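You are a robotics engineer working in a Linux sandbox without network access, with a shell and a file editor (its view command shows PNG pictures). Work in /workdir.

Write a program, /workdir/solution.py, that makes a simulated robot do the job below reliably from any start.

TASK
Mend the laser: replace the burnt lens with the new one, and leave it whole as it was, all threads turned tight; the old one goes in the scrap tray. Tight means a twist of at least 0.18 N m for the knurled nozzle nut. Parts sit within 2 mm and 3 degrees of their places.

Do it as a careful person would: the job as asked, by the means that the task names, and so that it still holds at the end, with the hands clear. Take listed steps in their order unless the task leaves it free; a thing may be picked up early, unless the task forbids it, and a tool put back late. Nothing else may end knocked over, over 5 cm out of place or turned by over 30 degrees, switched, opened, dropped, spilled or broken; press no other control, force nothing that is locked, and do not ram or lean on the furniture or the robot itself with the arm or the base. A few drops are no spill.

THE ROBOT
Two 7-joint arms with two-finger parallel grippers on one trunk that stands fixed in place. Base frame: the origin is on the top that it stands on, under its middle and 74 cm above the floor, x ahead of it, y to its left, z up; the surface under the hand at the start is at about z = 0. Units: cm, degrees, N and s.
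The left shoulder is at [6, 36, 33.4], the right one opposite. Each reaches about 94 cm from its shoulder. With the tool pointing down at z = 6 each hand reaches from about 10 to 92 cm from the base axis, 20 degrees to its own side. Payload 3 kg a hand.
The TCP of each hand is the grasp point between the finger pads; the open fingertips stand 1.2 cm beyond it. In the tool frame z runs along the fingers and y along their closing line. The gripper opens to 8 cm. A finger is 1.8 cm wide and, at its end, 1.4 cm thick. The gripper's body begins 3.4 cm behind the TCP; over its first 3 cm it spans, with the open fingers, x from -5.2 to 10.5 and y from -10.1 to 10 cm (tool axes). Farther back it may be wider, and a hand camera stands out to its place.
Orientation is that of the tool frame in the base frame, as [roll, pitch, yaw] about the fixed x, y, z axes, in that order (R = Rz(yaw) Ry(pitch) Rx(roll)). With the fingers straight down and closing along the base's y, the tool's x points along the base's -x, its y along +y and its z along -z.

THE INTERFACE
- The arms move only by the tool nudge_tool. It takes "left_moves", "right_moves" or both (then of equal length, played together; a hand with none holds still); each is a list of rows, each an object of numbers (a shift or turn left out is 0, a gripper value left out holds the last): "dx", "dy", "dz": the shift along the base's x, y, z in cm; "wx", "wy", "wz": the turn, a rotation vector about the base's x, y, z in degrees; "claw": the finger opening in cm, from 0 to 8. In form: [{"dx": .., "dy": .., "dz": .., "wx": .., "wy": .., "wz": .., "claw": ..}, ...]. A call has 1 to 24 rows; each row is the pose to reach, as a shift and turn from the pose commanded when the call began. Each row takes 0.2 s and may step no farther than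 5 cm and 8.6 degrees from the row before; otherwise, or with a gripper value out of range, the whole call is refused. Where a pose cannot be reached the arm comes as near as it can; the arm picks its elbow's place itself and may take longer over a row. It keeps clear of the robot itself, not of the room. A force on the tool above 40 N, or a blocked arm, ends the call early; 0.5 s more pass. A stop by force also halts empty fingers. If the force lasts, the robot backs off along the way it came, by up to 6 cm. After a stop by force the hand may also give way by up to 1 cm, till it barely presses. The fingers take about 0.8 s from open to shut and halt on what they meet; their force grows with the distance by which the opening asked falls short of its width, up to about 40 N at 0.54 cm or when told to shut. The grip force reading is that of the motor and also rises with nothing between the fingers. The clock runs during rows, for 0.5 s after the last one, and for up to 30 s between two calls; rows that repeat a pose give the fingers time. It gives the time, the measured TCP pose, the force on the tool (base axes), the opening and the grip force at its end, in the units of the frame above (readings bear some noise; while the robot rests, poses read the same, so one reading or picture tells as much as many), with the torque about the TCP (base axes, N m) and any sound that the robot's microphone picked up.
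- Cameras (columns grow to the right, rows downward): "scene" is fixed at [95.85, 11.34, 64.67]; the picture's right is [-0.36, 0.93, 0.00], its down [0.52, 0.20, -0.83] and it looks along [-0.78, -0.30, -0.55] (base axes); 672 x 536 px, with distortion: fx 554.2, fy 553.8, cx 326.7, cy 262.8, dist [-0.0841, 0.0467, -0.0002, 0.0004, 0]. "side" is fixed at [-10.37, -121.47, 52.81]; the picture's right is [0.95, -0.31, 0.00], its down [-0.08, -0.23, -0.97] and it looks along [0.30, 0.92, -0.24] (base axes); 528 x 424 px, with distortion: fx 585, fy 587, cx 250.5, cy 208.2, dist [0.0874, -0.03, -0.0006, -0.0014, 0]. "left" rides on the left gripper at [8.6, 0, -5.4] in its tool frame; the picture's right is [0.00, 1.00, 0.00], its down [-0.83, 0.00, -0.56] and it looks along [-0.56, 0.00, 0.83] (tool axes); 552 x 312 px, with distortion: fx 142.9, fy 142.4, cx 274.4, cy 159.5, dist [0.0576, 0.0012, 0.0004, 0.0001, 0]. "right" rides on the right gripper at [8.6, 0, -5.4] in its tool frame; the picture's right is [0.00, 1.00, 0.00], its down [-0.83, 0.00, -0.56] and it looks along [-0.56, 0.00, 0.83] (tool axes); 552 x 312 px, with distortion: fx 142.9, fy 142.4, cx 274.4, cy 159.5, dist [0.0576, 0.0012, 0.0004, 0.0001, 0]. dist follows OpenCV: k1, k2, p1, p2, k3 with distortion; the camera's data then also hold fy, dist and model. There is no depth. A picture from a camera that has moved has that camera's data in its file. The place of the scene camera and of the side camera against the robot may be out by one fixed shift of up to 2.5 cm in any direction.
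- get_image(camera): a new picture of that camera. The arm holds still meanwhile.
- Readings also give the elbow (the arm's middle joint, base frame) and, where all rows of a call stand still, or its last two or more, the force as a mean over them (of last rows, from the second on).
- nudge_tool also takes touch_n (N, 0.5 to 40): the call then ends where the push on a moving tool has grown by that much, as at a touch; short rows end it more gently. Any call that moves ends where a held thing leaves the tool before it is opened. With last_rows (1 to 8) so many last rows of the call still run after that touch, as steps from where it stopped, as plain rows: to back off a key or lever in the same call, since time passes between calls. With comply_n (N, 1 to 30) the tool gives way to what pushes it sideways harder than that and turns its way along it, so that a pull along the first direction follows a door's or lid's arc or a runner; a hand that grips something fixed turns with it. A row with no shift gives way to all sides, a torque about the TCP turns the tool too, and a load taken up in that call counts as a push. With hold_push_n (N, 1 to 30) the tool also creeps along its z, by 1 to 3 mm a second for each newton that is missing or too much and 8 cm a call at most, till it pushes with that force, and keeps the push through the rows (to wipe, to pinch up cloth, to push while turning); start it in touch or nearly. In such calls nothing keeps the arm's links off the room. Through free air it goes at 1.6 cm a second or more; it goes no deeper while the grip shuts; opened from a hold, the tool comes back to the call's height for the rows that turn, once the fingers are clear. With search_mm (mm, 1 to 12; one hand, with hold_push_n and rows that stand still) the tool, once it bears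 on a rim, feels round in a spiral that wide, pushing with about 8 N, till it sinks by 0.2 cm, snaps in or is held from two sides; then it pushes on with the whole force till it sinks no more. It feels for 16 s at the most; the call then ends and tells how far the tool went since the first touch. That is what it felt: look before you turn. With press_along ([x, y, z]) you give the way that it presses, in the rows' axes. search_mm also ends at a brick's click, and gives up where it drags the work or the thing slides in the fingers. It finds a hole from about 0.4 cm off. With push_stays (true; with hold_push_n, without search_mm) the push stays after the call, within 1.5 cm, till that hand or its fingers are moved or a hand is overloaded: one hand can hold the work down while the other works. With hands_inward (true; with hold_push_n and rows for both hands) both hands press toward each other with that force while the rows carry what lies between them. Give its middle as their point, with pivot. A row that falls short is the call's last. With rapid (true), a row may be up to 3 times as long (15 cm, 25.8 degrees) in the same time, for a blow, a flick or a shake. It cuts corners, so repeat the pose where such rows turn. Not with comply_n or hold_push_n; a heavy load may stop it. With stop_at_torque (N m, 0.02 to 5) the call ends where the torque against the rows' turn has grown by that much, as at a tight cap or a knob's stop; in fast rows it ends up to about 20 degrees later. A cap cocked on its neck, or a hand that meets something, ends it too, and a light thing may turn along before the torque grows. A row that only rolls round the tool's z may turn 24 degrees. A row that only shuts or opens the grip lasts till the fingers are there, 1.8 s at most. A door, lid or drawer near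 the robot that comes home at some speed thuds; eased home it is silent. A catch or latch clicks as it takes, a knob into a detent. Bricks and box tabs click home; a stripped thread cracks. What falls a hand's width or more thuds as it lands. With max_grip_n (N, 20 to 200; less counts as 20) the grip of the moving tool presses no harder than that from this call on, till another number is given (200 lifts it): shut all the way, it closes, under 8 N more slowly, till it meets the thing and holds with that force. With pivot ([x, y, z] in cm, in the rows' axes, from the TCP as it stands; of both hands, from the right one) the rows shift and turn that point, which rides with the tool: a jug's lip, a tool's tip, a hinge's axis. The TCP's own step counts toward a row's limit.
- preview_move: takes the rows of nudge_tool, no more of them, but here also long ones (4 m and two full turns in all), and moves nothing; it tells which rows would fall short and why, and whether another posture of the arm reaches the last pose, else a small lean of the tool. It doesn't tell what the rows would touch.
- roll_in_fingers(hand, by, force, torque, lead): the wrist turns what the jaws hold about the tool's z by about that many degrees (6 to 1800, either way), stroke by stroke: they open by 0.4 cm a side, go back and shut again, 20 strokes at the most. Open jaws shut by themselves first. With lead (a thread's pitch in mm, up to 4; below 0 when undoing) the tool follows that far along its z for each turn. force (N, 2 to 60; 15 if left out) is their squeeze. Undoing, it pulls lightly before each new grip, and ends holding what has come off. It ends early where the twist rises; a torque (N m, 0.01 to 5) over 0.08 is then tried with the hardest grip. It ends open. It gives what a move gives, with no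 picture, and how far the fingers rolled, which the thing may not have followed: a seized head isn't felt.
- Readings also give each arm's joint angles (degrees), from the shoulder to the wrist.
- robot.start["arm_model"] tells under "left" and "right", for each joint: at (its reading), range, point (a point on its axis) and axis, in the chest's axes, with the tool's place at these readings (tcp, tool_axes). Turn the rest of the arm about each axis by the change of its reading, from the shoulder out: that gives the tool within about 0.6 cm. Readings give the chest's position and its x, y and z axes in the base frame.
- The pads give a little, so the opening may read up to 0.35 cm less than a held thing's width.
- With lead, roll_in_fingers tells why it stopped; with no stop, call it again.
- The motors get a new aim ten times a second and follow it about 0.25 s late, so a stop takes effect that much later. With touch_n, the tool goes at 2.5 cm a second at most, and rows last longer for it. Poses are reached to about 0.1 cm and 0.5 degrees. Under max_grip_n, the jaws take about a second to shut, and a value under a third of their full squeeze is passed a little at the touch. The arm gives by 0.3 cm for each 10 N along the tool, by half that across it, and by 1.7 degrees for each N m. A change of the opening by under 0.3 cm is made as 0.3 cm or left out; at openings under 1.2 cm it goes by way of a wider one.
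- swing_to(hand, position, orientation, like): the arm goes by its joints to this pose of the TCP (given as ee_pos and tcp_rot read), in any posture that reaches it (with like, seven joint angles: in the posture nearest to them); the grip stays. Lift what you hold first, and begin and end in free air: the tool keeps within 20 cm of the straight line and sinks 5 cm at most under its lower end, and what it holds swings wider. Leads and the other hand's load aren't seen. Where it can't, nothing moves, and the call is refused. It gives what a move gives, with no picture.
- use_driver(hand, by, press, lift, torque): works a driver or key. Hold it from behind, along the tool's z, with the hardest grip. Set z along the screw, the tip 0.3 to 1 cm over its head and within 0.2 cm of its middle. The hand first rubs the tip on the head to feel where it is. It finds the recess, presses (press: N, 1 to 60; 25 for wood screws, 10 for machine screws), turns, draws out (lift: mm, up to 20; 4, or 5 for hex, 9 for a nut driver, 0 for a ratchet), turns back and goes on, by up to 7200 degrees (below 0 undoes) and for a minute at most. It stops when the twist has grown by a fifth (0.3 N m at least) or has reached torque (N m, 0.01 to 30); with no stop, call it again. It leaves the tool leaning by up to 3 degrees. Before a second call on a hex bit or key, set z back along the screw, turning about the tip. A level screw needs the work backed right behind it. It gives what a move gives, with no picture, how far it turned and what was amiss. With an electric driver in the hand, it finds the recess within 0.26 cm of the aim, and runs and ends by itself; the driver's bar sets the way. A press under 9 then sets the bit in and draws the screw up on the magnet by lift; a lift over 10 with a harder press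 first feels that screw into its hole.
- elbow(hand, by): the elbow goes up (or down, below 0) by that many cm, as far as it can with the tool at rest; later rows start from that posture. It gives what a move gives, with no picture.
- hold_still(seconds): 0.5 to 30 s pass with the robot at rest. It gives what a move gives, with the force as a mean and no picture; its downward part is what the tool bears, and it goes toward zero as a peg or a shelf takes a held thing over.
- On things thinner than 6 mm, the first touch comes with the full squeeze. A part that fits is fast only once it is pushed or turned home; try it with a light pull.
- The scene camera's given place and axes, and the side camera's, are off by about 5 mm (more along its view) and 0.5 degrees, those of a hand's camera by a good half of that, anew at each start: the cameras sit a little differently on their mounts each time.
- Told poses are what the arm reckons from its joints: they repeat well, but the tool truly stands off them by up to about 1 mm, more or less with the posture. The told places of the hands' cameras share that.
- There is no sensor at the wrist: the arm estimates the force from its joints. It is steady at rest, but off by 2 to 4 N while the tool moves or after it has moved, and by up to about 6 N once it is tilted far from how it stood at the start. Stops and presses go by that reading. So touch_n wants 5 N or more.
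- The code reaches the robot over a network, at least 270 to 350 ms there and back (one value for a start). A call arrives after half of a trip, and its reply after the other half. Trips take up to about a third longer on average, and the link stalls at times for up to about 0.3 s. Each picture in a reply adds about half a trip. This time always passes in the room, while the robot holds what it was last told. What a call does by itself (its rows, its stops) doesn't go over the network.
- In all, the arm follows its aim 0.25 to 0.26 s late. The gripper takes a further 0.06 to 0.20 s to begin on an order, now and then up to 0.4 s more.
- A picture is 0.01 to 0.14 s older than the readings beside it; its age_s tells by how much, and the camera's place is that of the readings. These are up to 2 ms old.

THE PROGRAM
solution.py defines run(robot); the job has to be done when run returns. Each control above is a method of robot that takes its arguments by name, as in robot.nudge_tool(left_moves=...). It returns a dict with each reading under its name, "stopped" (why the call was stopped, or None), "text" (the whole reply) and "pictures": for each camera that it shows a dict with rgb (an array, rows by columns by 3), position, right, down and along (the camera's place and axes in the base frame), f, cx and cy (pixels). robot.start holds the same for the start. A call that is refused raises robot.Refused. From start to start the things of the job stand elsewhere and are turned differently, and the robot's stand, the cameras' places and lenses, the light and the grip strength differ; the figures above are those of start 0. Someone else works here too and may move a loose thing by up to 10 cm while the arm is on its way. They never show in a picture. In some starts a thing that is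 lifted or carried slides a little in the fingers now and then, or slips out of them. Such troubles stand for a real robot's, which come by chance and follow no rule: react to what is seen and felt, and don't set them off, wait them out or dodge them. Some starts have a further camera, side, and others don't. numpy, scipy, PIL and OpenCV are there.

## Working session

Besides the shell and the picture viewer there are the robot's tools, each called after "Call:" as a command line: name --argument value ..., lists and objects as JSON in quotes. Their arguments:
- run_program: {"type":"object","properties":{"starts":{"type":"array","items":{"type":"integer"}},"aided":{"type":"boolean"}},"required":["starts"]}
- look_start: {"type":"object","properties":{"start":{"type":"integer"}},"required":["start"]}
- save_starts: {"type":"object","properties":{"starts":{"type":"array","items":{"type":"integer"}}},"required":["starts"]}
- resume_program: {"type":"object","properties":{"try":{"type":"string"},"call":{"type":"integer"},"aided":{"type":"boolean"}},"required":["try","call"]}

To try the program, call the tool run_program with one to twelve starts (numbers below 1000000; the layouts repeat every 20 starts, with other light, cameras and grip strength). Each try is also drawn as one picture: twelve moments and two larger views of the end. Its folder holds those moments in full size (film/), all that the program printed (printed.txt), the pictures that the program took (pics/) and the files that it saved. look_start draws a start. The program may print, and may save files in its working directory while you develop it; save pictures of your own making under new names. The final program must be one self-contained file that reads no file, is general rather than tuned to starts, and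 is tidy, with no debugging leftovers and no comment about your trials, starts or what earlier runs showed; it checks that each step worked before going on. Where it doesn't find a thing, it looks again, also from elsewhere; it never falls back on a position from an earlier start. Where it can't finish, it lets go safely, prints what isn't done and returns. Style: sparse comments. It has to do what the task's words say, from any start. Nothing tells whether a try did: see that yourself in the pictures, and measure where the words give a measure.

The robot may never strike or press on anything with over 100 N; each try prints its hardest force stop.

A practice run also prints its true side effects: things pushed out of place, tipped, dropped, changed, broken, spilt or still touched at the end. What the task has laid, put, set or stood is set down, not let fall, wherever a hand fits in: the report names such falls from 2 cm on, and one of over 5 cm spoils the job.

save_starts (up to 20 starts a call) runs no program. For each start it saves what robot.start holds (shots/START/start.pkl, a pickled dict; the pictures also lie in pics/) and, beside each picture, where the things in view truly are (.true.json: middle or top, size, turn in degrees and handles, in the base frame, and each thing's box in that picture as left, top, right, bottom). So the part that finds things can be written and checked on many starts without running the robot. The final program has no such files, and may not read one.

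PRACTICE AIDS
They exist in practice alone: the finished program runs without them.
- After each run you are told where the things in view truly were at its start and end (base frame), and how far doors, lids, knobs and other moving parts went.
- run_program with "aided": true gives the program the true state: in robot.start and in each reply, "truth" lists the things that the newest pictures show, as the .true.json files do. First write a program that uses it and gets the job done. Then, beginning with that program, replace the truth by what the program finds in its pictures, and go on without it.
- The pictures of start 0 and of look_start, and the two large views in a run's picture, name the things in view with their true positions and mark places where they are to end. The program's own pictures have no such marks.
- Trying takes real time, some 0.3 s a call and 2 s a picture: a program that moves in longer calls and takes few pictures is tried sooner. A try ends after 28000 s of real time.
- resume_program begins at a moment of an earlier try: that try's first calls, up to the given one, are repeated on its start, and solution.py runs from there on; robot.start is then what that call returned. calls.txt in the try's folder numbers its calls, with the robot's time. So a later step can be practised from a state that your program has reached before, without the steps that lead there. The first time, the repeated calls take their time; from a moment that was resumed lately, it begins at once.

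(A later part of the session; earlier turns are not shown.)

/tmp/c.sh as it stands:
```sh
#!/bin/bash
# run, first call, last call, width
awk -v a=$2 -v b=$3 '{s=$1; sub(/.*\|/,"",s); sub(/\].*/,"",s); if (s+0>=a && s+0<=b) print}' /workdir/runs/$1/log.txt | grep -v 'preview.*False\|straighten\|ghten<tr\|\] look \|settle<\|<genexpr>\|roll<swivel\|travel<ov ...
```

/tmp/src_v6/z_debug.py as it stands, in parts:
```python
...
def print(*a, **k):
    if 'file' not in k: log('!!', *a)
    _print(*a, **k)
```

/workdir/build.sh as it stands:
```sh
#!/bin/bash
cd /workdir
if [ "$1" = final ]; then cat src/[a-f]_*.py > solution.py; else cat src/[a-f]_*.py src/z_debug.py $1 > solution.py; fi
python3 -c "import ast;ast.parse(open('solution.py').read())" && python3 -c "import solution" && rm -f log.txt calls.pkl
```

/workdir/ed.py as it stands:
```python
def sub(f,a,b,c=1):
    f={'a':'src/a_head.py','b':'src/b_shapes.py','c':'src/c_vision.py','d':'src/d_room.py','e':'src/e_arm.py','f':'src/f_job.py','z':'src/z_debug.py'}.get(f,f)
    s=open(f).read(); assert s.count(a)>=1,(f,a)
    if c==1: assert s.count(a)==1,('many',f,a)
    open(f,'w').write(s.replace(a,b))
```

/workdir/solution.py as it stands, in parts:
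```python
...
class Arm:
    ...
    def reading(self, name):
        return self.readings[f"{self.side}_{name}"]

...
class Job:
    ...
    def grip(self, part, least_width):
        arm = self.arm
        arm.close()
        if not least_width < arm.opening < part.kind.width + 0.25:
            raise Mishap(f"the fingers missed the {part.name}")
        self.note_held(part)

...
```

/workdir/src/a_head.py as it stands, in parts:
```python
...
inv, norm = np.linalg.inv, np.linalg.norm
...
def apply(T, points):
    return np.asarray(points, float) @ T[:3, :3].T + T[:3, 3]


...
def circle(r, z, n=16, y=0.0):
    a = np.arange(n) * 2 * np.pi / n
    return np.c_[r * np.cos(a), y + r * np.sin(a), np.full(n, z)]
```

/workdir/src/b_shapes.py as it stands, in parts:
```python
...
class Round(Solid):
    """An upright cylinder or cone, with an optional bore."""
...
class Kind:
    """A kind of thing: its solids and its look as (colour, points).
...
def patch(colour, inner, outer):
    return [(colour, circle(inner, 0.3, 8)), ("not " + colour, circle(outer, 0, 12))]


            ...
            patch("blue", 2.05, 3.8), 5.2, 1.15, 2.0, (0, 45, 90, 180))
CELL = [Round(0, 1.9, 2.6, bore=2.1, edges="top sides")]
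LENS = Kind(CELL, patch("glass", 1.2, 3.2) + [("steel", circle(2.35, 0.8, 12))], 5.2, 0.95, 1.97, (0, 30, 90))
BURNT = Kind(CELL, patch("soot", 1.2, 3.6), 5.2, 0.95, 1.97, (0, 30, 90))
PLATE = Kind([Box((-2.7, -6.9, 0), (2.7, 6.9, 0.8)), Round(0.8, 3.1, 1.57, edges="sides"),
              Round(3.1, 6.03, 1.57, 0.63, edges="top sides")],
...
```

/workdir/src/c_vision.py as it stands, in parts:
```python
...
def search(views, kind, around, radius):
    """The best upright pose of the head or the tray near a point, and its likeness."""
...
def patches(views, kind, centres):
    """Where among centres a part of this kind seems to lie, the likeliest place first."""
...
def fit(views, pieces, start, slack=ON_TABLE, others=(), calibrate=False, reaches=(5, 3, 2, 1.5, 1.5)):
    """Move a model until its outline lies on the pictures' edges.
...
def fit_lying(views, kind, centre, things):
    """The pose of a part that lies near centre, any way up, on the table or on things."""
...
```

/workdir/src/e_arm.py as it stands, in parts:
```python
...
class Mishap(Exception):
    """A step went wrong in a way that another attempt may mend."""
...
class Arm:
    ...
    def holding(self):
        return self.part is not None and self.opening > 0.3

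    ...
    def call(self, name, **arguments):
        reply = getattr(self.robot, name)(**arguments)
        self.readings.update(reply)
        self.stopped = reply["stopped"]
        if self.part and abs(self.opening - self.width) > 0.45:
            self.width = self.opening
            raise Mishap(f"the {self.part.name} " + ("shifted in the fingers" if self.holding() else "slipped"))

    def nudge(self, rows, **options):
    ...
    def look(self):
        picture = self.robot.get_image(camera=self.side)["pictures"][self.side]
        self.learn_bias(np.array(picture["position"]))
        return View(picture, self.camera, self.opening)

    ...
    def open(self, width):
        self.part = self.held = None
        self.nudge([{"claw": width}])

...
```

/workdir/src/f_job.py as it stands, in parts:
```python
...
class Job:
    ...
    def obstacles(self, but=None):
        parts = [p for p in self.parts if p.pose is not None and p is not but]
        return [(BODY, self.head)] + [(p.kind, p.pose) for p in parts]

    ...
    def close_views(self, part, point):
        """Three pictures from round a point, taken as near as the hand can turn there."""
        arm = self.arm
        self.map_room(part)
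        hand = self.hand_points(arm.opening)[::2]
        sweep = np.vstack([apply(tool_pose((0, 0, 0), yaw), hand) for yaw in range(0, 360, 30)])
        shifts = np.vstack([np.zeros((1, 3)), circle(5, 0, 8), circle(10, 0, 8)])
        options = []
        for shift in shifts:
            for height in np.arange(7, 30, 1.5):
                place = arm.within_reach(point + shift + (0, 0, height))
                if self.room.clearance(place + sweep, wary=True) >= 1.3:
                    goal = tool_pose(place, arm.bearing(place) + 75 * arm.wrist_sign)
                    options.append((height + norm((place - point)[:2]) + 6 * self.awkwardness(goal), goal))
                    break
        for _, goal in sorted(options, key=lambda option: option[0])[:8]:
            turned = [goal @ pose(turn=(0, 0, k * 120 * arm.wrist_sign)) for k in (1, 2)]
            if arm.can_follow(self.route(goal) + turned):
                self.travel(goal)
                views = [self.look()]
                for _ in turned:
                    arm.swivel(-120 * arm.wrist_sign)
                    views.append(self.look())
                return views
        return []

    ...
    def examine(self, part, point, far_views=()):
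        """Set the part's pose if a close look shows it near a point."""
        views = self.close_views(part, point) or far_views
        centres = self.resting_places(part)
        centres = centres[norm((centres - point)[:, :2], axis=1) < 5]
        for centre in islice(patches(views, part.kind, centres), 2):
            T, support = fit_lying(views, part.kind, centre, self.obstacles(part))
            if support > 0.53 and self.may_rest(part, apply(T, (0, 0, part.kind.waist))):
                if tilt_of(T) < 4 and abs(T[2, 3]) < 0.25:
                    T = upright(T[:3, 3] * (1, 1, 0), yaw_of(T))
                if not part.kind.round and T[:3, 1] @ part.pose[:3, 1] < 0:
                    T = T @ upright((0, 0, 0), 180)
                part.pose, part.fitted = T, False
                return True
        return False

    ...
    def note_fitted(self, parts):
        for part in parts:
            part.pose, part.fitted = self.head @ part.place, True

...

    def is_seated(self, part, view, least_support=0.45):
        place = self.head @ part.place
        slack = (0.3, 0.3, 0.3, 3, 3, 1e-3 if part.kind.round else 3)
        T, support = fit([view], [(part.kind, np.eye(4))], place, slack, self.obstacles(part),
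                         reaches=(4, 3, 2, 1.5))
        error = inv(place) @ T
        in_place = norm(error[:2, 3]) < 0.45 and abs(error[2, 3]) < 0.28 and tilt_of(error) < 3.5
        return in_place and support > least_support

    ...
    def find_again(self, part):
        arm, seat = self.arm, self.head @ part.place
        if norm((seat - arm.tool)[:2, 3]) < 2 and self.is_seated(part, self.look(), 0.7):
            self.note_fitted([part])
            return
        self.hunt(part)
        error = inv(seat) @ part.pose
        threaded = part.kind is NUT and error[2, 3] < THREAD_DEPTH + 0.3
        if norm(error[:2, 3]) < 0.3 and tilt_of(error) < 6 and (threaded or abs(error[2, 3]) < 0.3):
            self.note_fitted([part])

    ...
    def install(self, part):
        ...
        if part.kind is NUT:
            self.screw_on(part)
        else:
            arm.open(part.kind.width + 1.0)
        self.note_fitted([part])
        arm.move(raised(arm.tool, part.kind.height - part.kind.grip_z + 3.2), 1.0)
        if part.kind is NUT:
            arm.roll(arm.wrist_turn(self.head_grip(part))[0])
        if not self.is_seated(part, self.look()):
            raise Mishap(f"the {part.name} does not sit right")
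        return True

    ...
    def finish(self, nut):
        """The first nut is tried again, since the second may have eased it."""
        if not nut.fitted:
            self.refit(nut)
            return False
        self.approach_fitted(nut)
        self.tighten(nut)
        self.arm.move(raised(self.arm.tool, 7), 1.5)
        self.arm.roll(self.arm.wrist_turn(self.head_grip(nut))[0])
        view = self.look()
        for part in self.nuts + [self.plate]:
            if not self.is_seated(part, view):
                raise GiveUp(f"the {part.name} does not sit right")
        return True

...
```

```bash
cd /workdir && cp -r src /tmp/src_v7 && python3 - <<'E'
exec(open('ed.py').read())
sub('b','''CELL = [Round(0, 1.9, 2.6, bore=2.1, edges="top sides")]
LENS = Kind(CELL, patch("glass", 1.2, 3.2) + [("steel", circle(2.35, 0.8, 12))], 5.2, 0.95, 1.97, (0, 30, 90))
BURNT = Kind(CELL, patch("soot", 1.2, 3.6), 5.2, 0.95, 1.97, (0, 30, 90))
''','''LENS = Kind([Round(0, 1.9, 2.6, bore=2.1, edges="top sides")],
            patch("glass", 1.2, 3.2) + [("steel", circle(2.35, 0.8, 12))], 5.2, 0.95, 1.97, (0, 30, 90))
BURNT = Kind([Round(0, 1.9, 2.6, bore=2.0, edges="top sides")],
             patch("soot", 1.2, 3.6), 5.2, 0.95, 1.97, (0, 30, 90))
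''')
sub('e','''            raise Mishap(f"the {self.part.name} " + ("shifted in the fingers" if self.holding() else "slipped"))
''','''            what = "shifted in the fingers" if self.holding() else "slipped"
            raise Mishap(f"the {self.part.name} {what}")
''')
sub('f','''    def is_seated(self, part, view, least_support=0.45):''','''    def is_seated(self, part, views, least_support=0.45):''')
sub('f','''        T, support = fit([view], [(part.kind, np.eye(4))], place, slack, self.obstacles(part),
                         reaches=(4, 3, 2, 1.5))''','''        T, support = fit(views, [(part.kind, np.eye(4))], place, slack, self.obstacles(part),
                         reaches=(4, 3, 2, 1.5))''')
sub('f','self.is_seated(part, self.look(), 0.7)','self.is_seated(part, [self.look()], 0.7)')
sub('f','if not self.is_seated(part, self.look()):','if not self.is_seated(part, [self.look()]):')
sub('f','''        view = self.look()
        for part in self.nuts + [self.plate]:
            if not self.is_seated(part, view):''','''        views = [self.look()]
        for part in self.nuts + [self.plate]:
            if not self.is_seated(part, views):''')
sub('f','''        for centre in islice(patches(views, part.kind, centres), 2):
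            T, support = fit_lying(''','''        seat = apply(self.head @ part.place, (0, 0, part.kind.waist))
        for centre in islice(patches(views, part.kind, centres), 2):
            if norm(centre - seat) < 1.5 and self.is_seated(part, views, 0.6):
                self.note_fitted([part])
                return True
            T, support = fit_lying(''')
E
awk 'length>110' src/[a-f]*.py; /tmp/c.sh 040_start417 255 300 180 | head -60; /tmp/c.sh 040_start414 100 200 180 | grep -n 'INJECT\|seated\|lying\|!!\|examine' | head -30
```

```text
[256] r close<grip<take_out [25.89 -0.97 7.94] yaw 90.4 tilt 0.4 F [1.6, 1.0, -0.5] w 5.12 
[257] r move<take_out<take [25.85 -0.98 10.37] yaw 90.4 tilt 0.4 F [0.9, 3.0, -3.0] w 5.12 
[258] -> plan_discard True cpu 0.3
[259] r move<travel<discard [25.9 -1. 15.35] yaw 90.4 tilt 0.1 F [1.9, 0.6, -0.6] w 3.42 row 4: the held thing left the tool 
[259] !! Trying again: the burnt lens shifted in the fingers.
[259] == recover burnt lens
[260] r recover<persist<run [25.88 -1. 18.36] yaw 90.4 tilt 0.1 F [1.1, -0.3, -2.7] w 0.0 
[260] !! Trying again: the burnt lens slipped.
[260] == recover burnt lens
[261] r open<recover<persist [25.88 -1. 18.35] yaw 90.4 tilt 0.1 F [1.2, -0.3, -2.7] w 5.87 
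[262] r recover<persist<run [25.9 -1.01 22.38] yaw 90.4 tilt 0.1 F [1.5, -0.3, -2.2] w 5.87 
[263] fit is_seated<find_again<recover at [25.78 -1.04 5.28] d [-0.06 -0.06 -0.72] [-5.79 1.91 0. ] support 0.94
[263] -> is_seated burnt lens False [25.88 -1. 0. ] [([26.0, -1.0, 7.0], -90.0, 0)]
[263] == hunt burnt lens
[270] r move<travel<close_views [27.09 1.29 23.02] yaw 90.2 tilt 0.2 F [1.1, 0.0, 0.5] w 5.87 
[271] r move<travel<close_views [25.86 -0.95 14.93] yaw -14.3 tilt 0.1 F [1.4, 0.5, -1.5] w 5.87 
[276] lying [25.97 -1.32 7.94] -> [25.86 -1.08 6.73] tilt 1 support 0.68
[276] lying [26.86 -4.47 13. ] -> [26.8 -4.58 12.9 ] tilt 97 support 0.33
[276] -> examine burnt lens False [25.88 -1. 0. ] [([26.0, -1.0, 7.0], -90.0, 0)]
[278] r move<travel<close_views [29.39 -0.17 16.61] yaw 101.6 tilt 0.1 F [1.5, 0.2, 0.1] w 5.87 
[279] r move<travel<close_views [33.25 0.39 18.25] yaw -21.7 tilt 0.1 F [1.9, 1.5, -0.7] w 5.87 
[284] lying [38.11 0.19 3. ] -> [38.06 0.27 2.6 ] tilt 90 support 0.51
[284] lying [37.48 0.17 7. ] -> [37.46 0.37 7.04] tilt 89 support 0.43
[284] -> examine burnt lens False [25.88 -1. 0. ] [([26.0, -1.0, 7.0], -90.0, 0)]
[286] r move<travel<close_views [33.24 0.35 29.25] yaw -141.7 tilt 0.0 F [2.4, 0.5, -0.5] w 5.87 
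[287] r move<travel<close_views [39.81 8.95 29.2 ] yaw 98.4 tilt 0.4 F [1.4, -1.1, -1.8] w 5.87 
[288] r move<travel<close_views [46.36 17.56 29.13] yaw -22.3 tilt 0.5 F [0.4, 0.5, -0.2] w 5.87 
[289] r move<travel<close_views [46.44 17.44 29.06] yaw -22.3 tilt 0.1 F [0.5, -0.4, 0.7] w 5.87 
[296] lying [43.64 13.86 0.95] -> [40.86 12.99 2.6 ] tilt 90 support 0.34
[296] lying [49.73 16.19 0.95] -> [49.69 12.98 2.12] tilt 30 support 0.32
[296] -> examine burnt lens False [25.88 -1. 0. ] [([26.0, -1.0, 7.0], -90.0, 0)]
[298] r move<travel<close_views [46.31 17.44 29.96] yaw -141.3 tilt 0.2 F [0.1, 0.0, 0.0] w 5.87 
[299] r move<travel<close_views [49.14 -1.41 29.99] yaw 124.4 tilt 0.4 F [1.9, -0.2, -1.5] w 5.87 
[300] r move<travel<close_views [ 45.66 -17.8 29.92] yaw 29.7 tilt 0.3 F [2.0, 0.6, -0.4] w 5.87 
71:[185] !! INJECT burnt lens
74:[187] !! Trying again: the burnt lens slipped.
78:[190] fit is_seated<find_again<recover at [25.98 -6.16 5.72] d [-0.08 -0.12 -0.28] [-0.28 0.81 0. ] support 0.77
79:[190] -> is_seated burnt lens False [26.06 -6.04 0. ] [([26.0, -6.0, 7.0], -93.0, 0)]
```

```bash
cd /workdir && echo "040_start417 33 5" > v/resume.txt && ./build.sh x12.py && sed -n 258,266p runs/040_start417/calls.txt | cut -c1-150
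```

```text
258 576.4 s preview_move
259 578.1 s nudge_tool
260 580.5 s nudge_tool
261 582.1 s nudge_tool
262 584.8 s nudge_tool
263 585.1 s get_image
264 585.6 s preview_move
265 588.8 s nudge_tool
266 589.1 s get_image
```

Call:
resume_program --try "runs/040_start417" --call 262 --aided true

```text
start 417: the program ran to its end; ended at 681 s after 50 calls; force stops 0; side effects: none; picture: runs/041_start417/film.png
truly, at the start (base frame, cm): lens middle [18.3, -18.7, 1.0], turned -42.0 degrees; pressure ring middle [26.0, -1.0, 8.1], turned -90.0 degrees; gas nozzle middle [26.0, -1.0, 12.0], turned -90.0 degrees; knurled nozzle nut middle [26.0, 4.5, 10.6], turned -90.0 degrees; knurled nozzle nut middle [26.0, -6.5, 10.6], turned -90.0 degrees; burnt lens middle [26.0, -1.0, 6.9], turned -90.0 degrees; scrap tray top [26.0, 29.0, 0.4], turned -90.0 degrees; leaflet middle [48.6, -4.3, 13.3], turned -71.0 degrees; torch middle [63.0, 43.0, 2.2], turned -70.0 degrees
truly, at the end (base frame, cm): lens middle [18.3, -18.7, 1.0], turned -42.0 degrees; pressure ring middle [30.1, -16.0, 0.9], turned -103.0 degrees; gas nozzle middle [32.2, -28.1, 3.0], turned -2.0 degrees; knurled nozzle nut middle [42.3, 36.1, 0.8], turned 30.0 degrees; knurled nozzle nut middle [32.1, -22.0, 0.8], turned 11.0 degrees; burnt lens middle [25.8, 29.0, 1.4], turned -134.0 degrees; scrap tray top [26.0, 29.0, 0.4], turned -90.0 degrees
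step done
```

```bash
cd /workdir && /tmp/c.sh 041_start417 0 60 180 | head -50
```

```text
[0] == hunt burnt lens
[8] r move<travel<close_views [27.09 1.24 23.05] yaw 90.4 tilt 0.2 F [0.5, 0.6, 0.4] w 5.87 
[9] r move<travel<close_views [25.73 -0.85 14.98] yaw -14.5 tilt 0.1 F [-0.5, -1.9, 0.2] w 5.87 
[14] fit is_seated<examine<seek at [25.83 -1.06 5.85] d [-0.01 -0.08 -0.15] [-0.41 -0.12 -0. ] support 0.90
[14] -> is_seated burnt lens True [25.84 -0.98 6. ] [([26.0, -1.0, 7.0], -90.0, 0)]
[14] -> examine burnt lens True [25.84 -0.98 6. ] [([26.0, -1.0, 7.0], -90.0, 0)]
[21] search [25.76 29.04 0. ] yaw 1 score 1.01
[21] == take burnt lens
[22] r open<spread<approach_fitted [25.75 27.79 30.95] yaw -151.5 tilt 0.1 F [0.9, 0.2, -1.8] w 6.37 
[23] r move<travel<approach_fitted [25.87 -0.98 11.12] yaw 90.6 tilt 0.3 F [-0.4, 1.0, -0.5] w 6.37 
[24] r move<descend_onto<approach_fitted [25.84 -1. 8.46] yaw 90.1 tilt 0.1 F [0.6, 0.7, -1.3] w 6.37 
[25] r move<descend_onto<approach_fitted [25.82 -0.99 7.98] yaw 90.6 tilt 0.1 F [3.7, -0.1, -1.8] w 6.37 
[27] r close<grip<take_out [25.83 -0.96 7.99] yaw 90.2 tilt 0.3 F [3.1, -0.6, -1.6] w 5.12 
[28] r move<take_out<take [25.81 -0.97 10.36] yaw 90.2 tilt 0.3 F [0.8, -0.2, -1.5] w 5.12 
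[29] -> plan_discard True cpu 0.3
[30] r move<travel<discard [25.82 -0.98 15.4 ] yaw 90.1 tilt 0.3 F [1.6, 0.9, -0.2] w 5.12 
[31] r move<travel<discard [25.72 29.04 15.37] yaw 46.0 tilt 0.2 F [2.4, 0.4, -0.2] w 5.12 
[32] r move<travel<discard [25.85 29.05 6.35] yaw 46.0 tilt 0.2 F [1.9, 0.0, -0.1] w 5.12 
[33] search [25.6 28.93 0. ] yaw 7 score 0.79
[34] r move<set_down<discard [25.81 29.11 3.97] yaw 45.5 tilt 0.3 F [3.2, 1.3, 1.1] w 5.12 
[35] r lower<set_down<discard [25.78 29.11 2.39] yaw 46.0 tilt 0.2 F [1.2, -0.9, 1.6] w 5.12 row 14: touch 
[36] r open<set_down<discard [25.75 29.07 2.38] yaw 46.0 tilt 0.2 F [1.3, -1.1, -0.2] w 5.92 
[37] r move<set_down<discard [25.74 29.04 6.85] yaw 46.0 tilt 0.2 F [2.3, 0.9, -0.2] w 5.92 
[38] -> follow burnt lens True [25.62 28.93 0.4 ] [([25.8, 29.0, 1.4], -134.0, 0)]
[38] !! step done
[39] r open<let_go<run [25.74 29.04 6.84] yaw 46.0 tilt 0.2 F [2.3, 0.8, -0.1] w 6.62 
[40] r let_go<run<<module> [25.73 28.99 10.83] yaw 46.0 tilt 0.2 F [2.1, -0.4, -1.6] w 6.62 
[41] r move<travel<withdraw [25.74 28.99 28.9 ] yaw 46.0 tilt 0.2 F [2.2, -0.5, -0.7] w 6.62 
[42] r move<travel<withdraw [56.73 1.2 31.16] yaw 15.7 tilt 0.4 F [0.1, 0.8, -1.7] w 6.62 
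[43] r move<travel<withdraw [ 63.78 -36.5 33.45] yaw -14.0 tilt 0.1 F [1.3, 0.5, -0.2] w 6.62 
[45] r move<travel<withdraw [ 47.97 -68.07 35.66] yaw -44.3 tilt 0.2 F [2.1, 0.9, -1.5] w 6.62 
[47] r move<travel<withdraw [ 19.04 -82.04 37.99] yaw -74.1 tilt 0.0 F [2.2, 0.7, 0.2] w 6.62 
```

```bash
cd /workdir && cat runs/0[34]*/log.txt | grep 'close<grip' | wc -l; cat runs/0[34]*/log.txt | grep 'close<grip' | grep -v '\] *$' | cut -c1-260 | head; echo; cat runs/0[34]*/log.txt | grep 'close<grip' | python3 -c "
import sys,re
import numpy as np
F=[];G=[]
for l in sys.stdin:
    f=eval(re.search(r' F (\[.*?\])',l).group(1)); g=float(re.search(r' g ([-0-9.]+)',l).group(1)); F.append(np.linalg.norm(f)); G.append(g)
    if F[-1]>10 or g<20: print(l[:200].strip())
print(np.percentile(F,[50,90,99,100]),np.percentile(G,[0,1,10,50]))
"
```

```text
452
[1247|605]    l close<grip<pick_up [34.45  2.35  5.09] yaw -99.6 tilt 25.1 F [-0.9, -1.2, -1.3] Tz 0.23 w 2.48 g 3.1 q1,3,7 41 6 -108 el [19 23 61] stopped in row 1 (left hand): the force on the tool passed its limit at 40 N (the readings are from after the  

[678|308]    r close<grip<pick_up [33.59 13.41  3.36] yaw -100.9 tilt 21.2 F [21.5, 9.0, -6.2] Tz -0.41 w 2.43 g 44.1 q1,3,7 52 12 -185 el [ 21 -14  52]
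[688|314]    r close<grip<pick_up [23.95  3.46  3.06] yaw 100.9 tilt 40.3 F [-22.8, 0.1, 2.7] Tz 0.28 w 3.38 g 37.9 q1,3,7 82 -9 -18 el [ 11 -12  55]
[1247|605]    l close<grip<pick_up [34.45  2.35  5.09] yaw -99.6 tilt 25.1 F [-0.9, -1.2, -1.3] Tz 0.23 w 2.48 g 3.1 q1,3,7 41 6 -108 el [19 23 61] stopped in row 1 (left hand): the force on the tool
[ 1.74211982  3.32081144  5.71715674 24.11825035] [ 3.1   30.651 31.91  37.9  ]
```

```bash
cd /workdir && grep -l '^\[678|308\]' runs/0[34]*/log.txt; grep -l '^\[688|314\].*close<grip' runs/0[34]*/log.txt; for r in $(grep -l '^\[678|308\].*close<grip' runs/0[34]*/log.txt); do /tmp/c.sh $(basename $(dirname $r)) 300 316 170; done; echo;  for r in $(grep -l '^\[688|314\].*close<grip' runs/0[34]*/log.txt); do /tmp/c.sh $(basename $(dirname $r)) 305 322 170; done
```

```text
runs/040_start408/log.txt
runs/040_start414/log.txt
[301] search [31.2 34.16 0. ] yaw 1 score 1.02
[301] == take burnt lens
[302] -> plan_pick burnt lens True cpu 0.9
[303] r open<spread<pick_up [29.68 29.95 30.95] yaw -154.7 tilt 0.3 F [0.7, -0.3, 1.3] w 6.69 
[304] r move<travel<pick_up [32.8 14.54 7.96] yaw -100.3 tilt 22.2 F [-0.1, -0.3, 0.1] w 6.69 
[305] r move<descend_onto<pick_up [32.63 13.5 3.93] yaw -99.7 tilt 21.8 F [0.4, -0.5, 1.3] w 6.69 
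[306] r move<descend_onto<pick_up [32.65 13.31 3.45] yaw -100.2 tilt 22.1 F [0.2, 0.3, 0.2] w 6.69 
[308] r close<grip<pick_up [33.59 13.41 3.36] yaw -100.9 tilt 21.2 F [21.5, 9.0, -6.2] w 2.43 
[309] r move<pick_up<take [33.6 13.42 3.34] yaw -101.0 tilt 20.8 F [2.3, 2.5, 0.3] w 2.47 row 3: passed its limit at 45 N 
[310] r move<pick_up<take [33.6 13.44 6.4 ] yaw -100.8 tilt 21.2 F [1.2, -0.7, 2.2] w 2.47 
[311] -> plan_spot burnt lens True cpu 0.5
[312] r move<travel<park [33.57 13.38 8.36] yaw -100.8 tilt 21.2 F [-0.2, 0.3, 0.6] w 2.47 
[313] r move<travel<park [22.93 21.34 8.39] yaw -160.7 tilt 21.2 F [0.9, -1.4, -0.1] w 2.47 
[314] r move<travel<park [22.83 21.31 6.3 ] yaw -160.6 tilt 21.2 F [1.0, 0.6, 2.2] w 2.47 
[315] r move<set_down<park [22.88 21.29 4.82] yaw -160.7 tilt 21.2 F [1.1, 1.7, 0.5] w 2.47 
[316] r lower<set_down<park [22.9 21.3 2.79] yaw -161.1 tilt 21.2 F [0.4, 0.7, 1.3] w 2.47 

[306] search [26.08 24.08 0. ] yaw 180 score 1.01
[306] == take burnt lens
[307] -> plan_pick burnt lens True cpu 0.8
[308] r open<spread<pick_up [26.03 24.03 31.14] yaw -153.3 tilt 0.1 F [-0.4, 0.3, 0.1] w 6.73 
[309] r move<travel<pick_up [25.57 14.72 19.53] yaw 153.7 tilt 20.0 F [-0.7, 0.1, 0.9] w 6.73 
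[310] r move<travel<pick_up [24.42 5.77 7.97] yaw 99.6 tilt 40.1 F [-0.7, 1.3, 0.9] w 6.73 
[311] r move<descend_onto<pick_up [24.73 3.66 3.61] yaw 100.1 tilt 40.1 F [1.1, 2.2, 1.8] w 6.73 
[312] r move<descend_onto<pick_up [24.76 3.52 3.09] yaw 100.2 tilt 39.7 F [-0.5, 1.2, 1.1] w 6.73 
[314] r close<grip<pick_up [23.95 3.46 3.06] yaw 100.9 tilt 40.3 F [-22.8, 0.1, 2.7] w 3.38 
[315] r move<pick_up<take [23.33 3.55 3.07] yaw 101.6 tilt 40.0 F [-12.8, 1.8, -3.1] w 2.2 row 2: touch 
[315] !! Trying again: the burnt lens shifted in the fingers.
[315] == recover burnt lens
[316] r recover<persist<run [22.84 3.64 3.08] yaw 102.3 tilt 39.5 F [-13.1, 1.6, 0.6] w 1.25 row 3: touch 
[316] !! Trying again: the burnt lens shifted in the fingers.
[316] == recover burnt lens
[317] r recover<persist<run [22.35 3.75 3.08] yaw 102.2 tilt 39.1 F [-12.0, 2.2, 2.7] w 0.23 row 3: touch 
[317] !! Trying again: the burnt lens slipped.
[317] == recover burnt lens
[318] r open<recover<persist [22.31 3.8 3.1 ] yaw 102.1 tilt 39.2 F [0.9, 1.9, 2.9] w 5.81 
[319] r recover<persist<run [22.47 5.43 7.08] yaw 102.1 tilt 39.2 F [0.1, 0.0, 0.8] w 5.81 
[319] == hunt burnt lens
```

```bash
cd /workdir && python3 - <<'E'
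exec(open('ed.py').read())
sub('f','''        if not least_width < arm.opening < part.kind.width + 0.25:
''','''        strained = arm.stopped or norm(arm.reading("contact_force")) > 15
        if strained or not least_width < arm.opening < part.kind.width + 0.25:
''')
E
./build.sh final && wc -l solution.py && python3 -m pyflakes solution.py 2>&1 | head; python3 - <<'E'
import re,ast
s=open('/workdir/solution.py').read()
t=ast.parse(s)
names=[n.name for n in ast.walk(t) if isinstance(n,(ast.FunctionDef,ast.ClassDef))]
for n in ast.walk(t):
    if isinstance(n,ast.Name) and isinstance(n.ctx,ast.Store): names.append(n.id)
    if isinstance(n,ast.Attribute) and isinstance(n.ctx,ast.Store): names.append(n.attr)
    if isinstance(n,ast.arg): names.append(n.arg)
for n in sorted(set(names)):
    if len(re.findall(r'\b'+n+r'\b',s))<2: print('unused',n)
E
grep -n '#' solution.py
```

```text
1660 solution.py
python3.13: No module named pyflakes
unused run
16:# The laser head, measured from the middle of its foot.
22:ABOVE_NOZZLE = 12.15  # the TCP's height at a nut; it keeps the palm off the nozzle's tip
23:NUT_OPENING = 3.25  # any wider, and a finger brushes the nozzle as the wrist rolls
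24:MIN_LEAN = -22  # any farther, and the hand's camera meets the table
25:TIGHT = 0.2  # N m
30:# ---------------------------------------------------------------- poses
96:# ---------------------------------------------------------------- shapes
240:# ---------------------------------------------------------------- seeing
483:# ---------------------------------------------------------------- free space
490:    LEFT_LIMIT = 52.0  # a wall may stand just beyond the left shoulder
491:    NEAR_SIDE = 45.0  # a camera farther out may see in under things that lean back
553:# ---------------------------------------------------------------- arms
569:    EASY_TWIST = {"left": 12, "right": 0}  # of the upper arm; keeps the left elbow off the wall
837:# ---------------------------------------------------------------- the job
899:    # ---- getting about
980:        # Bent backward, the wrist flips over.
1001:    # ---- finding things
1210:    # ---- taking things
1220:        # Where one arm has failed to right a toppled part, the other gets a turn.
1339:                # A plate that stands on edge is pinched by its upper edge.
1402:    # ---- putting things down
1537:    # ---- rebuilding
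```

Call:
run_program --starts '[500,501,502,503,504,505,506,507,508,509,510,511]' --aided false

```text
start 500: the program ran to its end; ended at 983 s after 466 calls; force stops 0; side effects: none; picture: runs/042_start500/film.png
truly, at the start (base frame, cm): lens middle [15.6, -23.1, 1.0], turned -178.0 degrees; pressure ring middle [31.0, -11.0, 8.1], turned -90.0 degrees; gas nozzle middle [31.0, -11.0, 12.0], turned -90.0 degrees; knurled nozzle nut middle [31.0, -5.5, 10.6], turned -90.0 degrees; knurled nozzle nut middle [31.0, -16.5, 10.6], turned -90.0 degrees; burnt lens middle [31.0, -11.0, 6.9], turned -90.0 degrees; scrap tray top [31.0, 19.0, 0.4], turned -90.0 degrees; leaflet middle [62.3, -4.1, 13.3], turned -93.0 degrees; scrap tray middle [31.0, 19.0, 1.4], turned -90.0 degrees
truly, at the end (base frame, cm): lens middle [31.0, -11.0, 6.9], turned 173.0 degrees; pressure ring middle [31.0, -11.0, 8.1], turned -91.0 degrees; gas nozzle middle [31.0, -11.0, 12.0], turned -90.0 degrees; knurled nozzle nut middle [31.0, -5.5, 10.6], turned 101.0 degrees; knurled nozzle nut middle [31.0, -16.5, 10.6], turned -1.0 degrees; burnt lens middle [31.0, 19.1, 1.4], turned -50.0 degrees; scrap tray top [31.0, 19.0, 0.4], turned -90.0 degrees
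Trying again: the gas nozzle shifted in the fingers.
Trying again: the gas nozzle slipped.
Trying again: the gas nozzle slipped.
The lens is replaced and the head is whole and tight.

start 501: the program ran to its end; ended at 889 s after 409 calls; force stops 0; side effects: none; picture: runs/042_start501/film.png
truly, at the start (base frame, cm): lens middle [24.2, -30.3, 1.0], turned 108.0 degrees; pressure ring middle [26.0, -6.0, 8.1], turned -90.0 degrees; gas nozzle middle [26.0, -6.0, 12.0], turned -90.0 degrees; knurled nozzle nut middle [26.0, -0.5, 10.6], turned -90.0 degrees; knurled nozzle nut middle [26.0, -11.5, 10.6], turned -90.0 degrees; burnt lens middle [26.0, -6.0, 6.9], turned -90.0 degrees; scrap tray top [26.0, 24.0, 0.4], turned -90.0 degrees; leaflet middle [56.1, -13.8, 13.3], turned -74.0 degrees; torch middle [63.0, 38.0, 2.2], turned -70.0 degrees
truly, at the end (base frame, cm): lens middle [26.0, -5.9, 6.9], turned 7.0 degrees; pressure ring middle [26.0, -5.9, 8.1], turned -90.0 degrees; gas nozzle middle [26.1, -6.0, 12.0], turned -90.0 degrees; knurled nozzle nut middle [26.0, -0.5, 10.6], turned 102.0 degrees; knurled nozzle nut middle [26.0, -11.5, 10.6], turned 69.0 degrees; burnt lens middle [26.1, 24.1, 1.4], turned -45.0 degrees; scrap tray top [26.0, 24.0, 0.4], turned -90.0 degrees
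The lens is replaced and the head is whole and tight.

start 502: the program ran to its end; ended at 1030 s after 485 calls; force stops 0; side effects: none; picture: runs/042_start502/film.png
truly, at the start (base frame, cm): lens middle [29.8, -28.3, 1.0], turned -42.0 degrees; gas nozzle middle [26.0, -6.0, 12.0], turned -90.0 degrees; knurled nozzle nut middle [26.0, -0.5, 10.6], turned -90.0 degrees; knurled nozzle nut middle [26.0, -11.5, 10.6], turned -90.0 degrees; burnt lens middle [26.0, -6.0, 6.9], turned -90.0 degrees; scrap tray top [26.0, 24.0, 0.4], turned -90.0 degrees; leaflet middle [56.7, -4.0, 13.3], turned -106.0 degrees; torch middle [63.0, 38.0, 2.2], turned -70.0 degrees
truly, at the end (base frame, cm): lens middle [26.0, -5.9, 6.9], turned -44.0 degrees; pressure ring middle [26.0, -6.0, 8.1], turned -116.0 degrees; gas nozzle middle [26.0, -6.1, 12.0], turned -90.0 degrees; knurled nozzle nut middle [26.0, -0.5, 10.6], turned 32.0 degrees; knurled nozzle nut middle [26.0, -11.5, 10.6], turned -175.0 degrees; burnt lens middle [26.1, 24.1, 1.4], turned -134.0 degrees; scrap tray top [26.0, 24.0, 0.4], turned -90.0 degrees
Trying again: the pressure ring shifted in the fingers.
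Trying again: the pressure ring slipped.
The lens is replaced and the head is whole and tight.

start 503: the program ran to its end; ended at 832 s after 392 calls; force stops 0; side effects: none; picture: runs/042_start503/film.png
truly, at the start (base frame, cm): lens middle [14.4, -8.7, 1.0], turned 91.0 degrees; pressure ring middle [26.0, -6.0, 8.1], turned -90.0 degrees; gas nozzle middle [26.0, -6.0, 12.0], turned -90.0 degrees; knurled nozzle nut middle [26.0, -0.5, 10.6], turned -90.0 degrees; knurled nozzle nut middle [26.0, -11.5, 10.6], turned -90.0 degrees; burnt lens middle [26.0, -6.0, 6.9], turned -90.0 degrees; scrap tray top [26.0, 24.0, 0.4], turned -90.0 degrees; leaflet middle [55.4, -10.3, 13.3], turned -106.0 degrees
truly, at the end (base frame, cm): lens middle [26.0, -6.0, 6.9], turned 1.0 degrees; pressure ring middle [25.9, -5.9, 8.1], turned -80.0 degrees; gas nozzle middle [26.0, -6.0, 12.0], turned -90.0 degrees; knurled nozzle nut middle [26.0, -0.5, 10.6], turned 99.0 degrees; knurled nozzle nut middle [26.0, -11.5, 10.6], turned -26.0 degrees; burnt lens middle [25.9, 24.0, 1.4], turned -44.0 degrees; scrap tray top [26.0, 24.0, 0.4], turned -90.0 degrees
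The lens is replaced and the head is whole and tight.

start 504: the program ran to its end; ended at 943 s after 453 calls; force stops 0; side effects: none; picture: runs/042_start504/film.png
truly, at the start (base frame, cm): lens middle [4.7, -20.3, 1.0], turned 161.0 degrees; pressure ring middle [21.0, -11.0, 8.1], turned -90.0 degrees; gas nozzle middle [21.0, -11.0, 12.0], turned -90.0 degrees; knurled nozzle nut middle [21.0, -5.5, 10.6], turned -90.0 degrees; knurled nozzle nut middle [21.0, -16.5, 10.6], turned -90.0 degrees; burnt lens middle [21.0, -11.0, 6.9], turned -90.0 degrees; scrap tray top [21.0, 19.0, 0.4], turned -90.0 degrees; leaflet middle [52.7, 0.3, 13.3], turned -102.0 degrees
truly, at the end (base frame, cm): lens middle [21.0, -10.9, 6.9], turned -170.0 degrees; pressure ring middle [21.0, -11.0, 8.1], turned -90.0 degrees; gas nozzle middle [20.9, -11.0, 12.0], turned -90.0 degrees; knurled nozzle nut middle [21.0, -5.5, 10.6], turned 93.0 degrees; knurled nozzle nut middle [21.0, -16.5, 10.6], turned 81.0 degrees; burnt lens middle [21.1, 19.0, 1.4], turned -54.0 degrees; scrap tray top [21.0, 19.0, 0.4], turned -90.0 degrees
The lens is replaced and the head is whole and tight.

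start 505: the program ran to its end; ended at 928 s after 419 calls; force stops 0; side effects: none; picture: runs/042_start505/film.png
truly, at the start (base frame, cm): lens middle [26.5, -20.1, 1.0], turned 138.0 degrees; pressure ring middle [26.0, -1.0, 8.1], turned -90.0 degrees; gas nozzle middle [26.0, -1.0, 12.0], turned -90.0 degrees; knurled nozzle nut middle [26.0, 4.5, 10.6], turned -90.0 degrees; knurled nozzle nut middle [26.0, -6.5, 10.6], turned -90.0 degrees; burnt lens middle [26.0, -1.0, 6.9], turned -90.0 degrees; scrap tray top [26.0, 29.0, 0.4], turned -90.0 degrees; leaflet middle [55.1, -5.6, 13.3], turned -100.0 degrees; torch middle [63.0, 43.0, 2.2], turned -70.0 degrees; scrap tray middle [26.0, 29.0, 1.4], turned -90.0 degrees
truly, at the end (base frame, cm): lens middle [26.0, -1.0, 6.9], turned -82.0 degrees; pressure ring middle [26.1, -1.0, 8.1], turned -90.0 degrees; gas nozzle middle [26.0, -1.0, 12.0], turned -90.0 degrees; knurled nozzle nut middle [26.0, 4.5, 10.6], turned 138.0 degrees; knurled nozzle nut middle [26.0, -6.5, 10.6], turned 26.0 degrees; burnt lens middle [26.0, 29.1, 1.4], turned -134.0 degrees; scrap tray top [26.0, 29.1, 0.4], turned -90.0 degrees
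Trying again: the pressure ring shifted in the fingers.
Trying again: the pressure ring slipped.
The lens is replaced and the head is whole and tight.

start 506: the program ran to its end; ended at 865 s after 419 calls; force stops 0; side effects: none; picture: runs/042_start506/film.png
truly, at the start (base frame, cm): lens middle [14.9, -9.1, 1.0], turned 19.0 degrees; gas nozzle middle [31.0, -11.0, 12.0], turned -90.0 degrees; knurled nozzle nut middle [31.0, -5.5, 10.6], turned -90.0 degrees; knurled nozzle nut middle [31.0, -16.5, 10.6], turned -90.0 degrees; burnt lens middle [31.0, -11.0, 6.9], turned -90.0 degrees; scrap tray top [31.0, 19.0, 0.4], turned -90.0 degrees; leaflet middle [57.0, -10.6, 13.3], turned -97.0 degrees; torch middle [68.0, 33.0, 2.2], turned -70.0 degrees
truly, at the end (base frame, cm): lens middle [31.0, -11.0, 6.9], turned 70.0 degrees; pressure ring middle [31.1, -11.0, 8.1], turned -131.0 degrees; gas nozzle middle [30.9, -11.0, 12.0], turned -90.0 degrees; knurled nozzle nut middle [31.0, -5.5, 10.6], turned 6.0 degrees; knurled nozzle nut middle [31.0, -16.5, 10.6], turned 160.0 degrees; burnt lens middle [30.9, 19.0, 1.4], turned -134.0 degrees; scrap tray top [31.0, 19.0, 0.4], turned -90.0 degrees
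Trying again: the nozzle nut slipped.
The lens is replaced and the head is whole and tight.

start 507: the program ran to its end; ended at 810 s after 373 calls; force stops 0; side effects: none; picture: runs/042_start507/film.png
truly, at the start (base frame, cm): lens middle [21.5, -19.0, 1.0], turned -141.0 degrees; pressure ring middle [31.0, -1.0, 8.1], turned -90.0 degrees; gas nozzle middle [31.0, -1.0, 12.0], turned -90.0 degrees; knurled nozzle nut middle [31.0, 4.5, 10.6], turned -90.0 degrees; knurled nozzle nut middle [31.0, -6.5, 10.6], turned -90.0 degrees; burnt lens middle [31.0, -1.0, 6.9], turned -90.0 degrees; leaflet middle [56.2, -1.1, 13.3], turned -81.0 degrees; scrap tray middle [31.0, 29.0, 1.4], turned -90.0 degrees
truly, at the end (base frame, cm): lens middle [31.0, -1.0, 6.9], turned -141.0 degrees; pressure ring middle [31.0, -1.0, 8.1], turned -79.0 degrees; gas nozzle middle [31.0, -1.0, 12.0], turned -90.0 degrees; knurled nozzle nut middle [31.0, 4.5, 10.6], turned -4.0 degrees; knurled nozzle nut middle [31.0, -6.5, 10.6], turned 81.0 degrees; burnt lens middle [30.9, 29.3, 1.4], turned -134.0 degrees; scrap tray top [31.0, 29.0, 0.4], turned -90.0 degrees
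The lens is replaced and the head is whole and tight.

start 508: the program ran to its end; ended at 826 s after 391 calls; force stops 0; side effects: none; picture: runs/042_start508/film.png
truly, at the start (base frame, cm): lens middle [23.0, -11.5, 1.0], turned -13.0 degrees; pressure ring middle [31.0, 4.0, 8.1], turned -90.0 degrees; gas nozzle middle [31.0, 4.0, 12.0], turned -90.0 degrees; knurled nozzle nut middle [31.0, 9.5, 10.6], turned -90.0 degrees; knurled nozzle nut middle [31.0, -1.5, 10.6], turned -90.0 degrees; burnt lens middle [31.0, 4.0, 6.9], turned -90.0 degrees; scrap tray top [31.0, 34.0, 0.4], turned -90.0 degrees; torch middle [68.0, 48.0, 2.2], turned -70.0 degrees; leaflet middle [53.8, 4.0, 13.3], turned -84.0 degrees; scrap tray middle [31.0, 34.0, 1.4], turned -90.0 degrees
truly, at the end (base frame, cm): lens middle [31.0, 4.0, 6.9], turned -12.0 degrees; pressure ring middle [31.1, 4.1, 8.1], turned -90.0 degrees; gas nozzle middle [31.0, 4.1, 12.0], turned -90.0 degrees; knurled nozzle nut middle [31.0, 9.5, 10.6], turned -9.0 degrees; knurled nozzle nut middle [31.0, -1.5, 10.6], turned 158.0 degrees; burnt lens middle [31.0, 34.2, 1.4], turned -135.0 degrees; scrap tray top [31.0, 34.0, 0.4], turned -90.0 degrees
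The lens is replaced and the head is whole and tight.

start 509: the program ran to its end; ended at 868 s after 405 calls; force stops 0; side effects: none; picture: runs/042_start509/film.png
truly, at the start (base frame, cm): lens middle [35.2, -19.2, 1.0], turned -6.0 degrees; pressure ring middle [26.0, -6.0, 8.1], turned -90.0 degrees; gas nozzle middle [26.0, -6.0, 12.0], turned -90.0 degrees; knurled nozzle nut middle [26.0, -0.5, 10.6], turned -90.0 degrees; knurled nozzle nut middle [26.0, -11.5, 10.6], turned -90.0 degrees; burnt lens middle [26.0, -6.0, 6.9], turned -90.0 degrees; scrap tray top [26.0, 24.0, 0.4], turned -90.0 degrees; leaflet middle [53.1, 4.9, 13.3], turned -86.0 degrees
truly, at the end (base frame, cm): lens middle [26.0, -6.0, 6.9], turned 124.0 degrees; pressure ring middle [26.0, -6.0, 8.1], turned -90.0 degrees; gas nozzle middle [26.0, -5.9, 12.0], turned -90.0 degrees; knurled nozzle nut middle [26.0, -0.5, 10.6], turned 5.0 degrees; knurled nozzle nut middle [26.0, -11.5, 10.6], turned 88.0 degrees; burnt lens middle [26.0, 24.1, 1.4], turned -45.0 degrees; scrap tray top [26.0, 24.0, 0.4], turned -90.0 degrees
The lens is replaced and the head is whole and tight.

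start 510: the program ran to its end; ended at 934 s after 432 calls; force stops 0; side effects: none; picture: runs/042_start510/film.png
truly, at the start (base frame, cm): lens middle [29.7, -19.2, 1.0], turned 51.0 degrees; pressure ring middle [31.0, -1.0, 8.1], turned -90.0 degrees; gas nozzle middle [31.0, -1.0, 12.0], turned -90.0 degrees; knurled nozzle nut middle [31.0, 4.5, 10.6], turned -90.0 degrees; knurled nozzle nut middle [31.0, -6.5, 10.6], turned -90.0 degrees; burnt lens middle [31.0, -1.0, 6.9], turned -90.0 degrees; scrap tray top [31.0, 29.0, 0.4], turned -90.0 degrees; leaflet middle [62.7, -13.4, 13.3], turned -96.0 degrees; scrap tray middle [31.0, 29.0, 1.4], turned -90.0 degrees
truly, at the end (base frame, cm): lens middle [31.0, -1.0, 6.9], turned -159.0 degrees; pressure ring middle [31.0, -0.9, 8.1], turned -63.0 degrees; gas nozzle middle [31.0, -1.0, 12.0], turned -90.0 degrees; knurled nozzle nut middle [31.0, 4.5, 10.6], turned 92.0 degrees; knurled nozzle nut middle [31.0, -6.5, 10.6], turned 99.0 degrees; burnt lens middle [31.1, 29.1, 1.4], turned -135.0 degrees; scrap tray top [31.0, 29.0, 0.4], turned -90.0 degrees
Trying again: the pressure ring shifted in the fingers.
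Trying again: the pressure ring slipped.
The lens is replaced and the head is whole and tight.

start 511: the program ran to its end; ended at 888 s after 410 calls; force stops 0; side effects: none; picture: runs/042_start511/film.png
truly, at the start (base frame, cm): lens middle [22.3, -29.3, 1.0], turned -81.0 degrees; gas nozzle middle [31.0, -6.0, 12.0], turned -90.0 degrees; knurled nozzle nut middle [31.0, -0.5, 10.6], turned -90.0 degrees; knurled nozzle nut middle [31.0, -11.5, 10.6], turned -90.0 degrees; burnt lens middle [31.0, -6.0, 6.9], turned -90.0 degrees; scrap tray top [31.0, 24.0, 0.4], turned -90.0 degrees; leaflet middle [61.6, -6.1, 13.3], turned -73.0 degrees; torch middle [68.0, 38.0, 2.2], turned -70.0 degrees
truly, at the end (base frame, cm): lens middle [31.0, -6.0, 6.9], turned -162.0 degrees; pressure ring middle [31.0, -6.0, 8.1], turned 30.0 degrees; gas nozzle middle [31.1, -6.0, 12.0], turned -90.0 degrees; knurled nozzle nut middle [31.0, -0.5, 10.6], turned -2.0 degrees; knurled nozzle nut middle [31.0, -11.5, 10.6], turned 59.0 degrees; burnt lens middle [31.1, 24.1, 1.4], turned -134.0 degrees; scrap tray top [31.0, 24.0, 0.4], turned -90.0 degrees
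The lens is replaced and the head is whole and tight.
```

View /workdir/runs/042_start500/film.png

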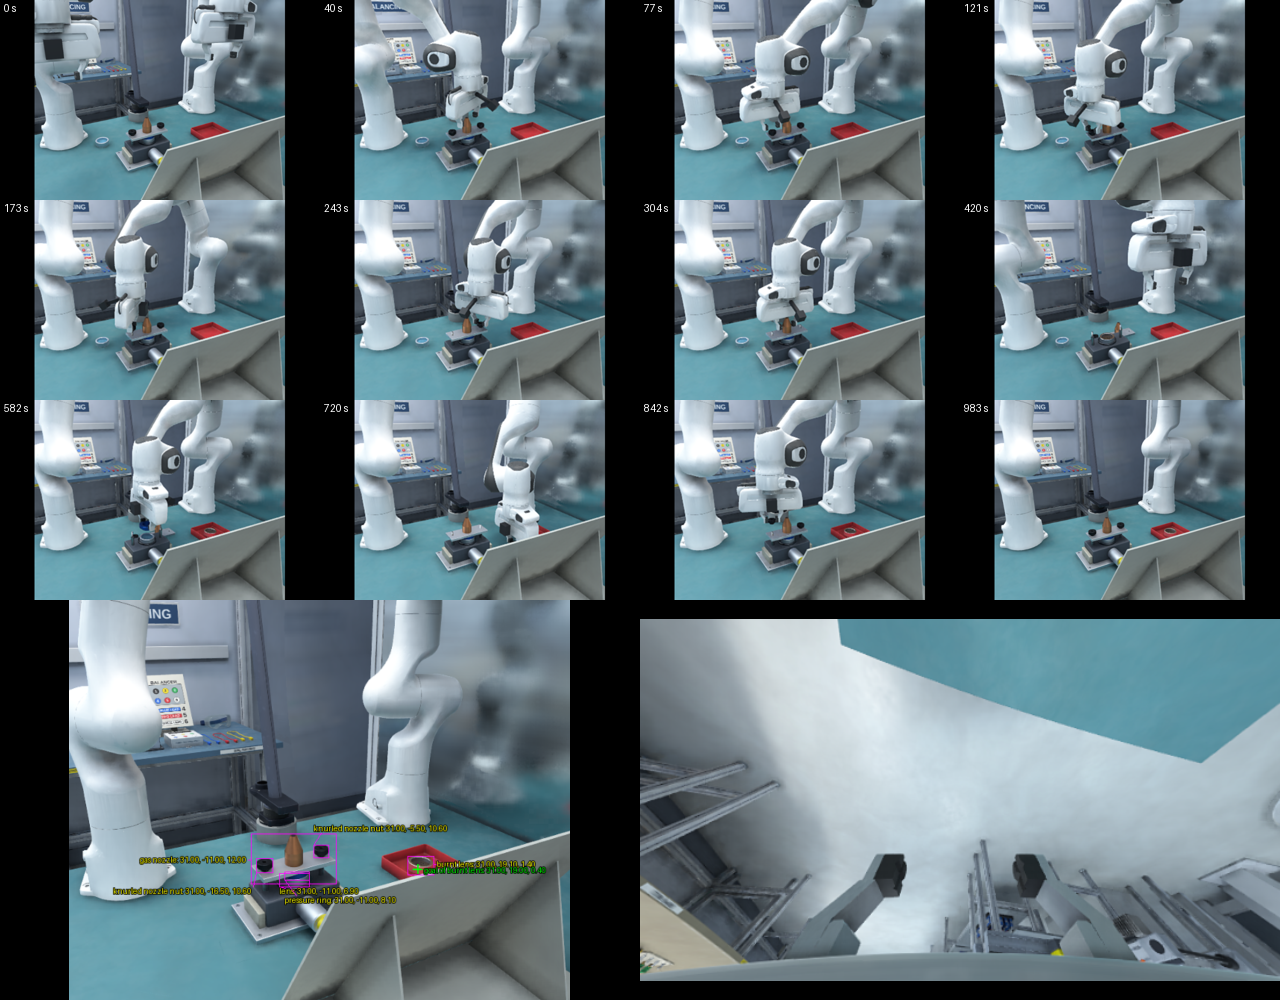

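```bash
cd /workdir && ls runs/042_start500 runs/042_start500/film && cat runs/042_start500/printed.txt && ls runs/042_start500/pics | tail -5 && cp solution.py /tmp/final_v1.py
```

```text
runs/042_start500:
calls.txt
film
film.png
pics
printed.txt
solution.py

runs/042_start500/film:
00_0s.png
01_40s.png
02_77s.png
03_121s.png
04_173s.png
05_243s.png
06_304s.png
07_420s.png
08_582s.png
09_720s.png
10_842s.png
11_983s.png
Trying again: the gas nozzle shifted in the fingers.
Trying again: the gas nozzle slipped.
Trying again: the gas nozzle slipped.
The lens is replaced and the head is whole and tight.
453_left.png
499_left.json
499_left.png
516_left.json
516_left.png
```

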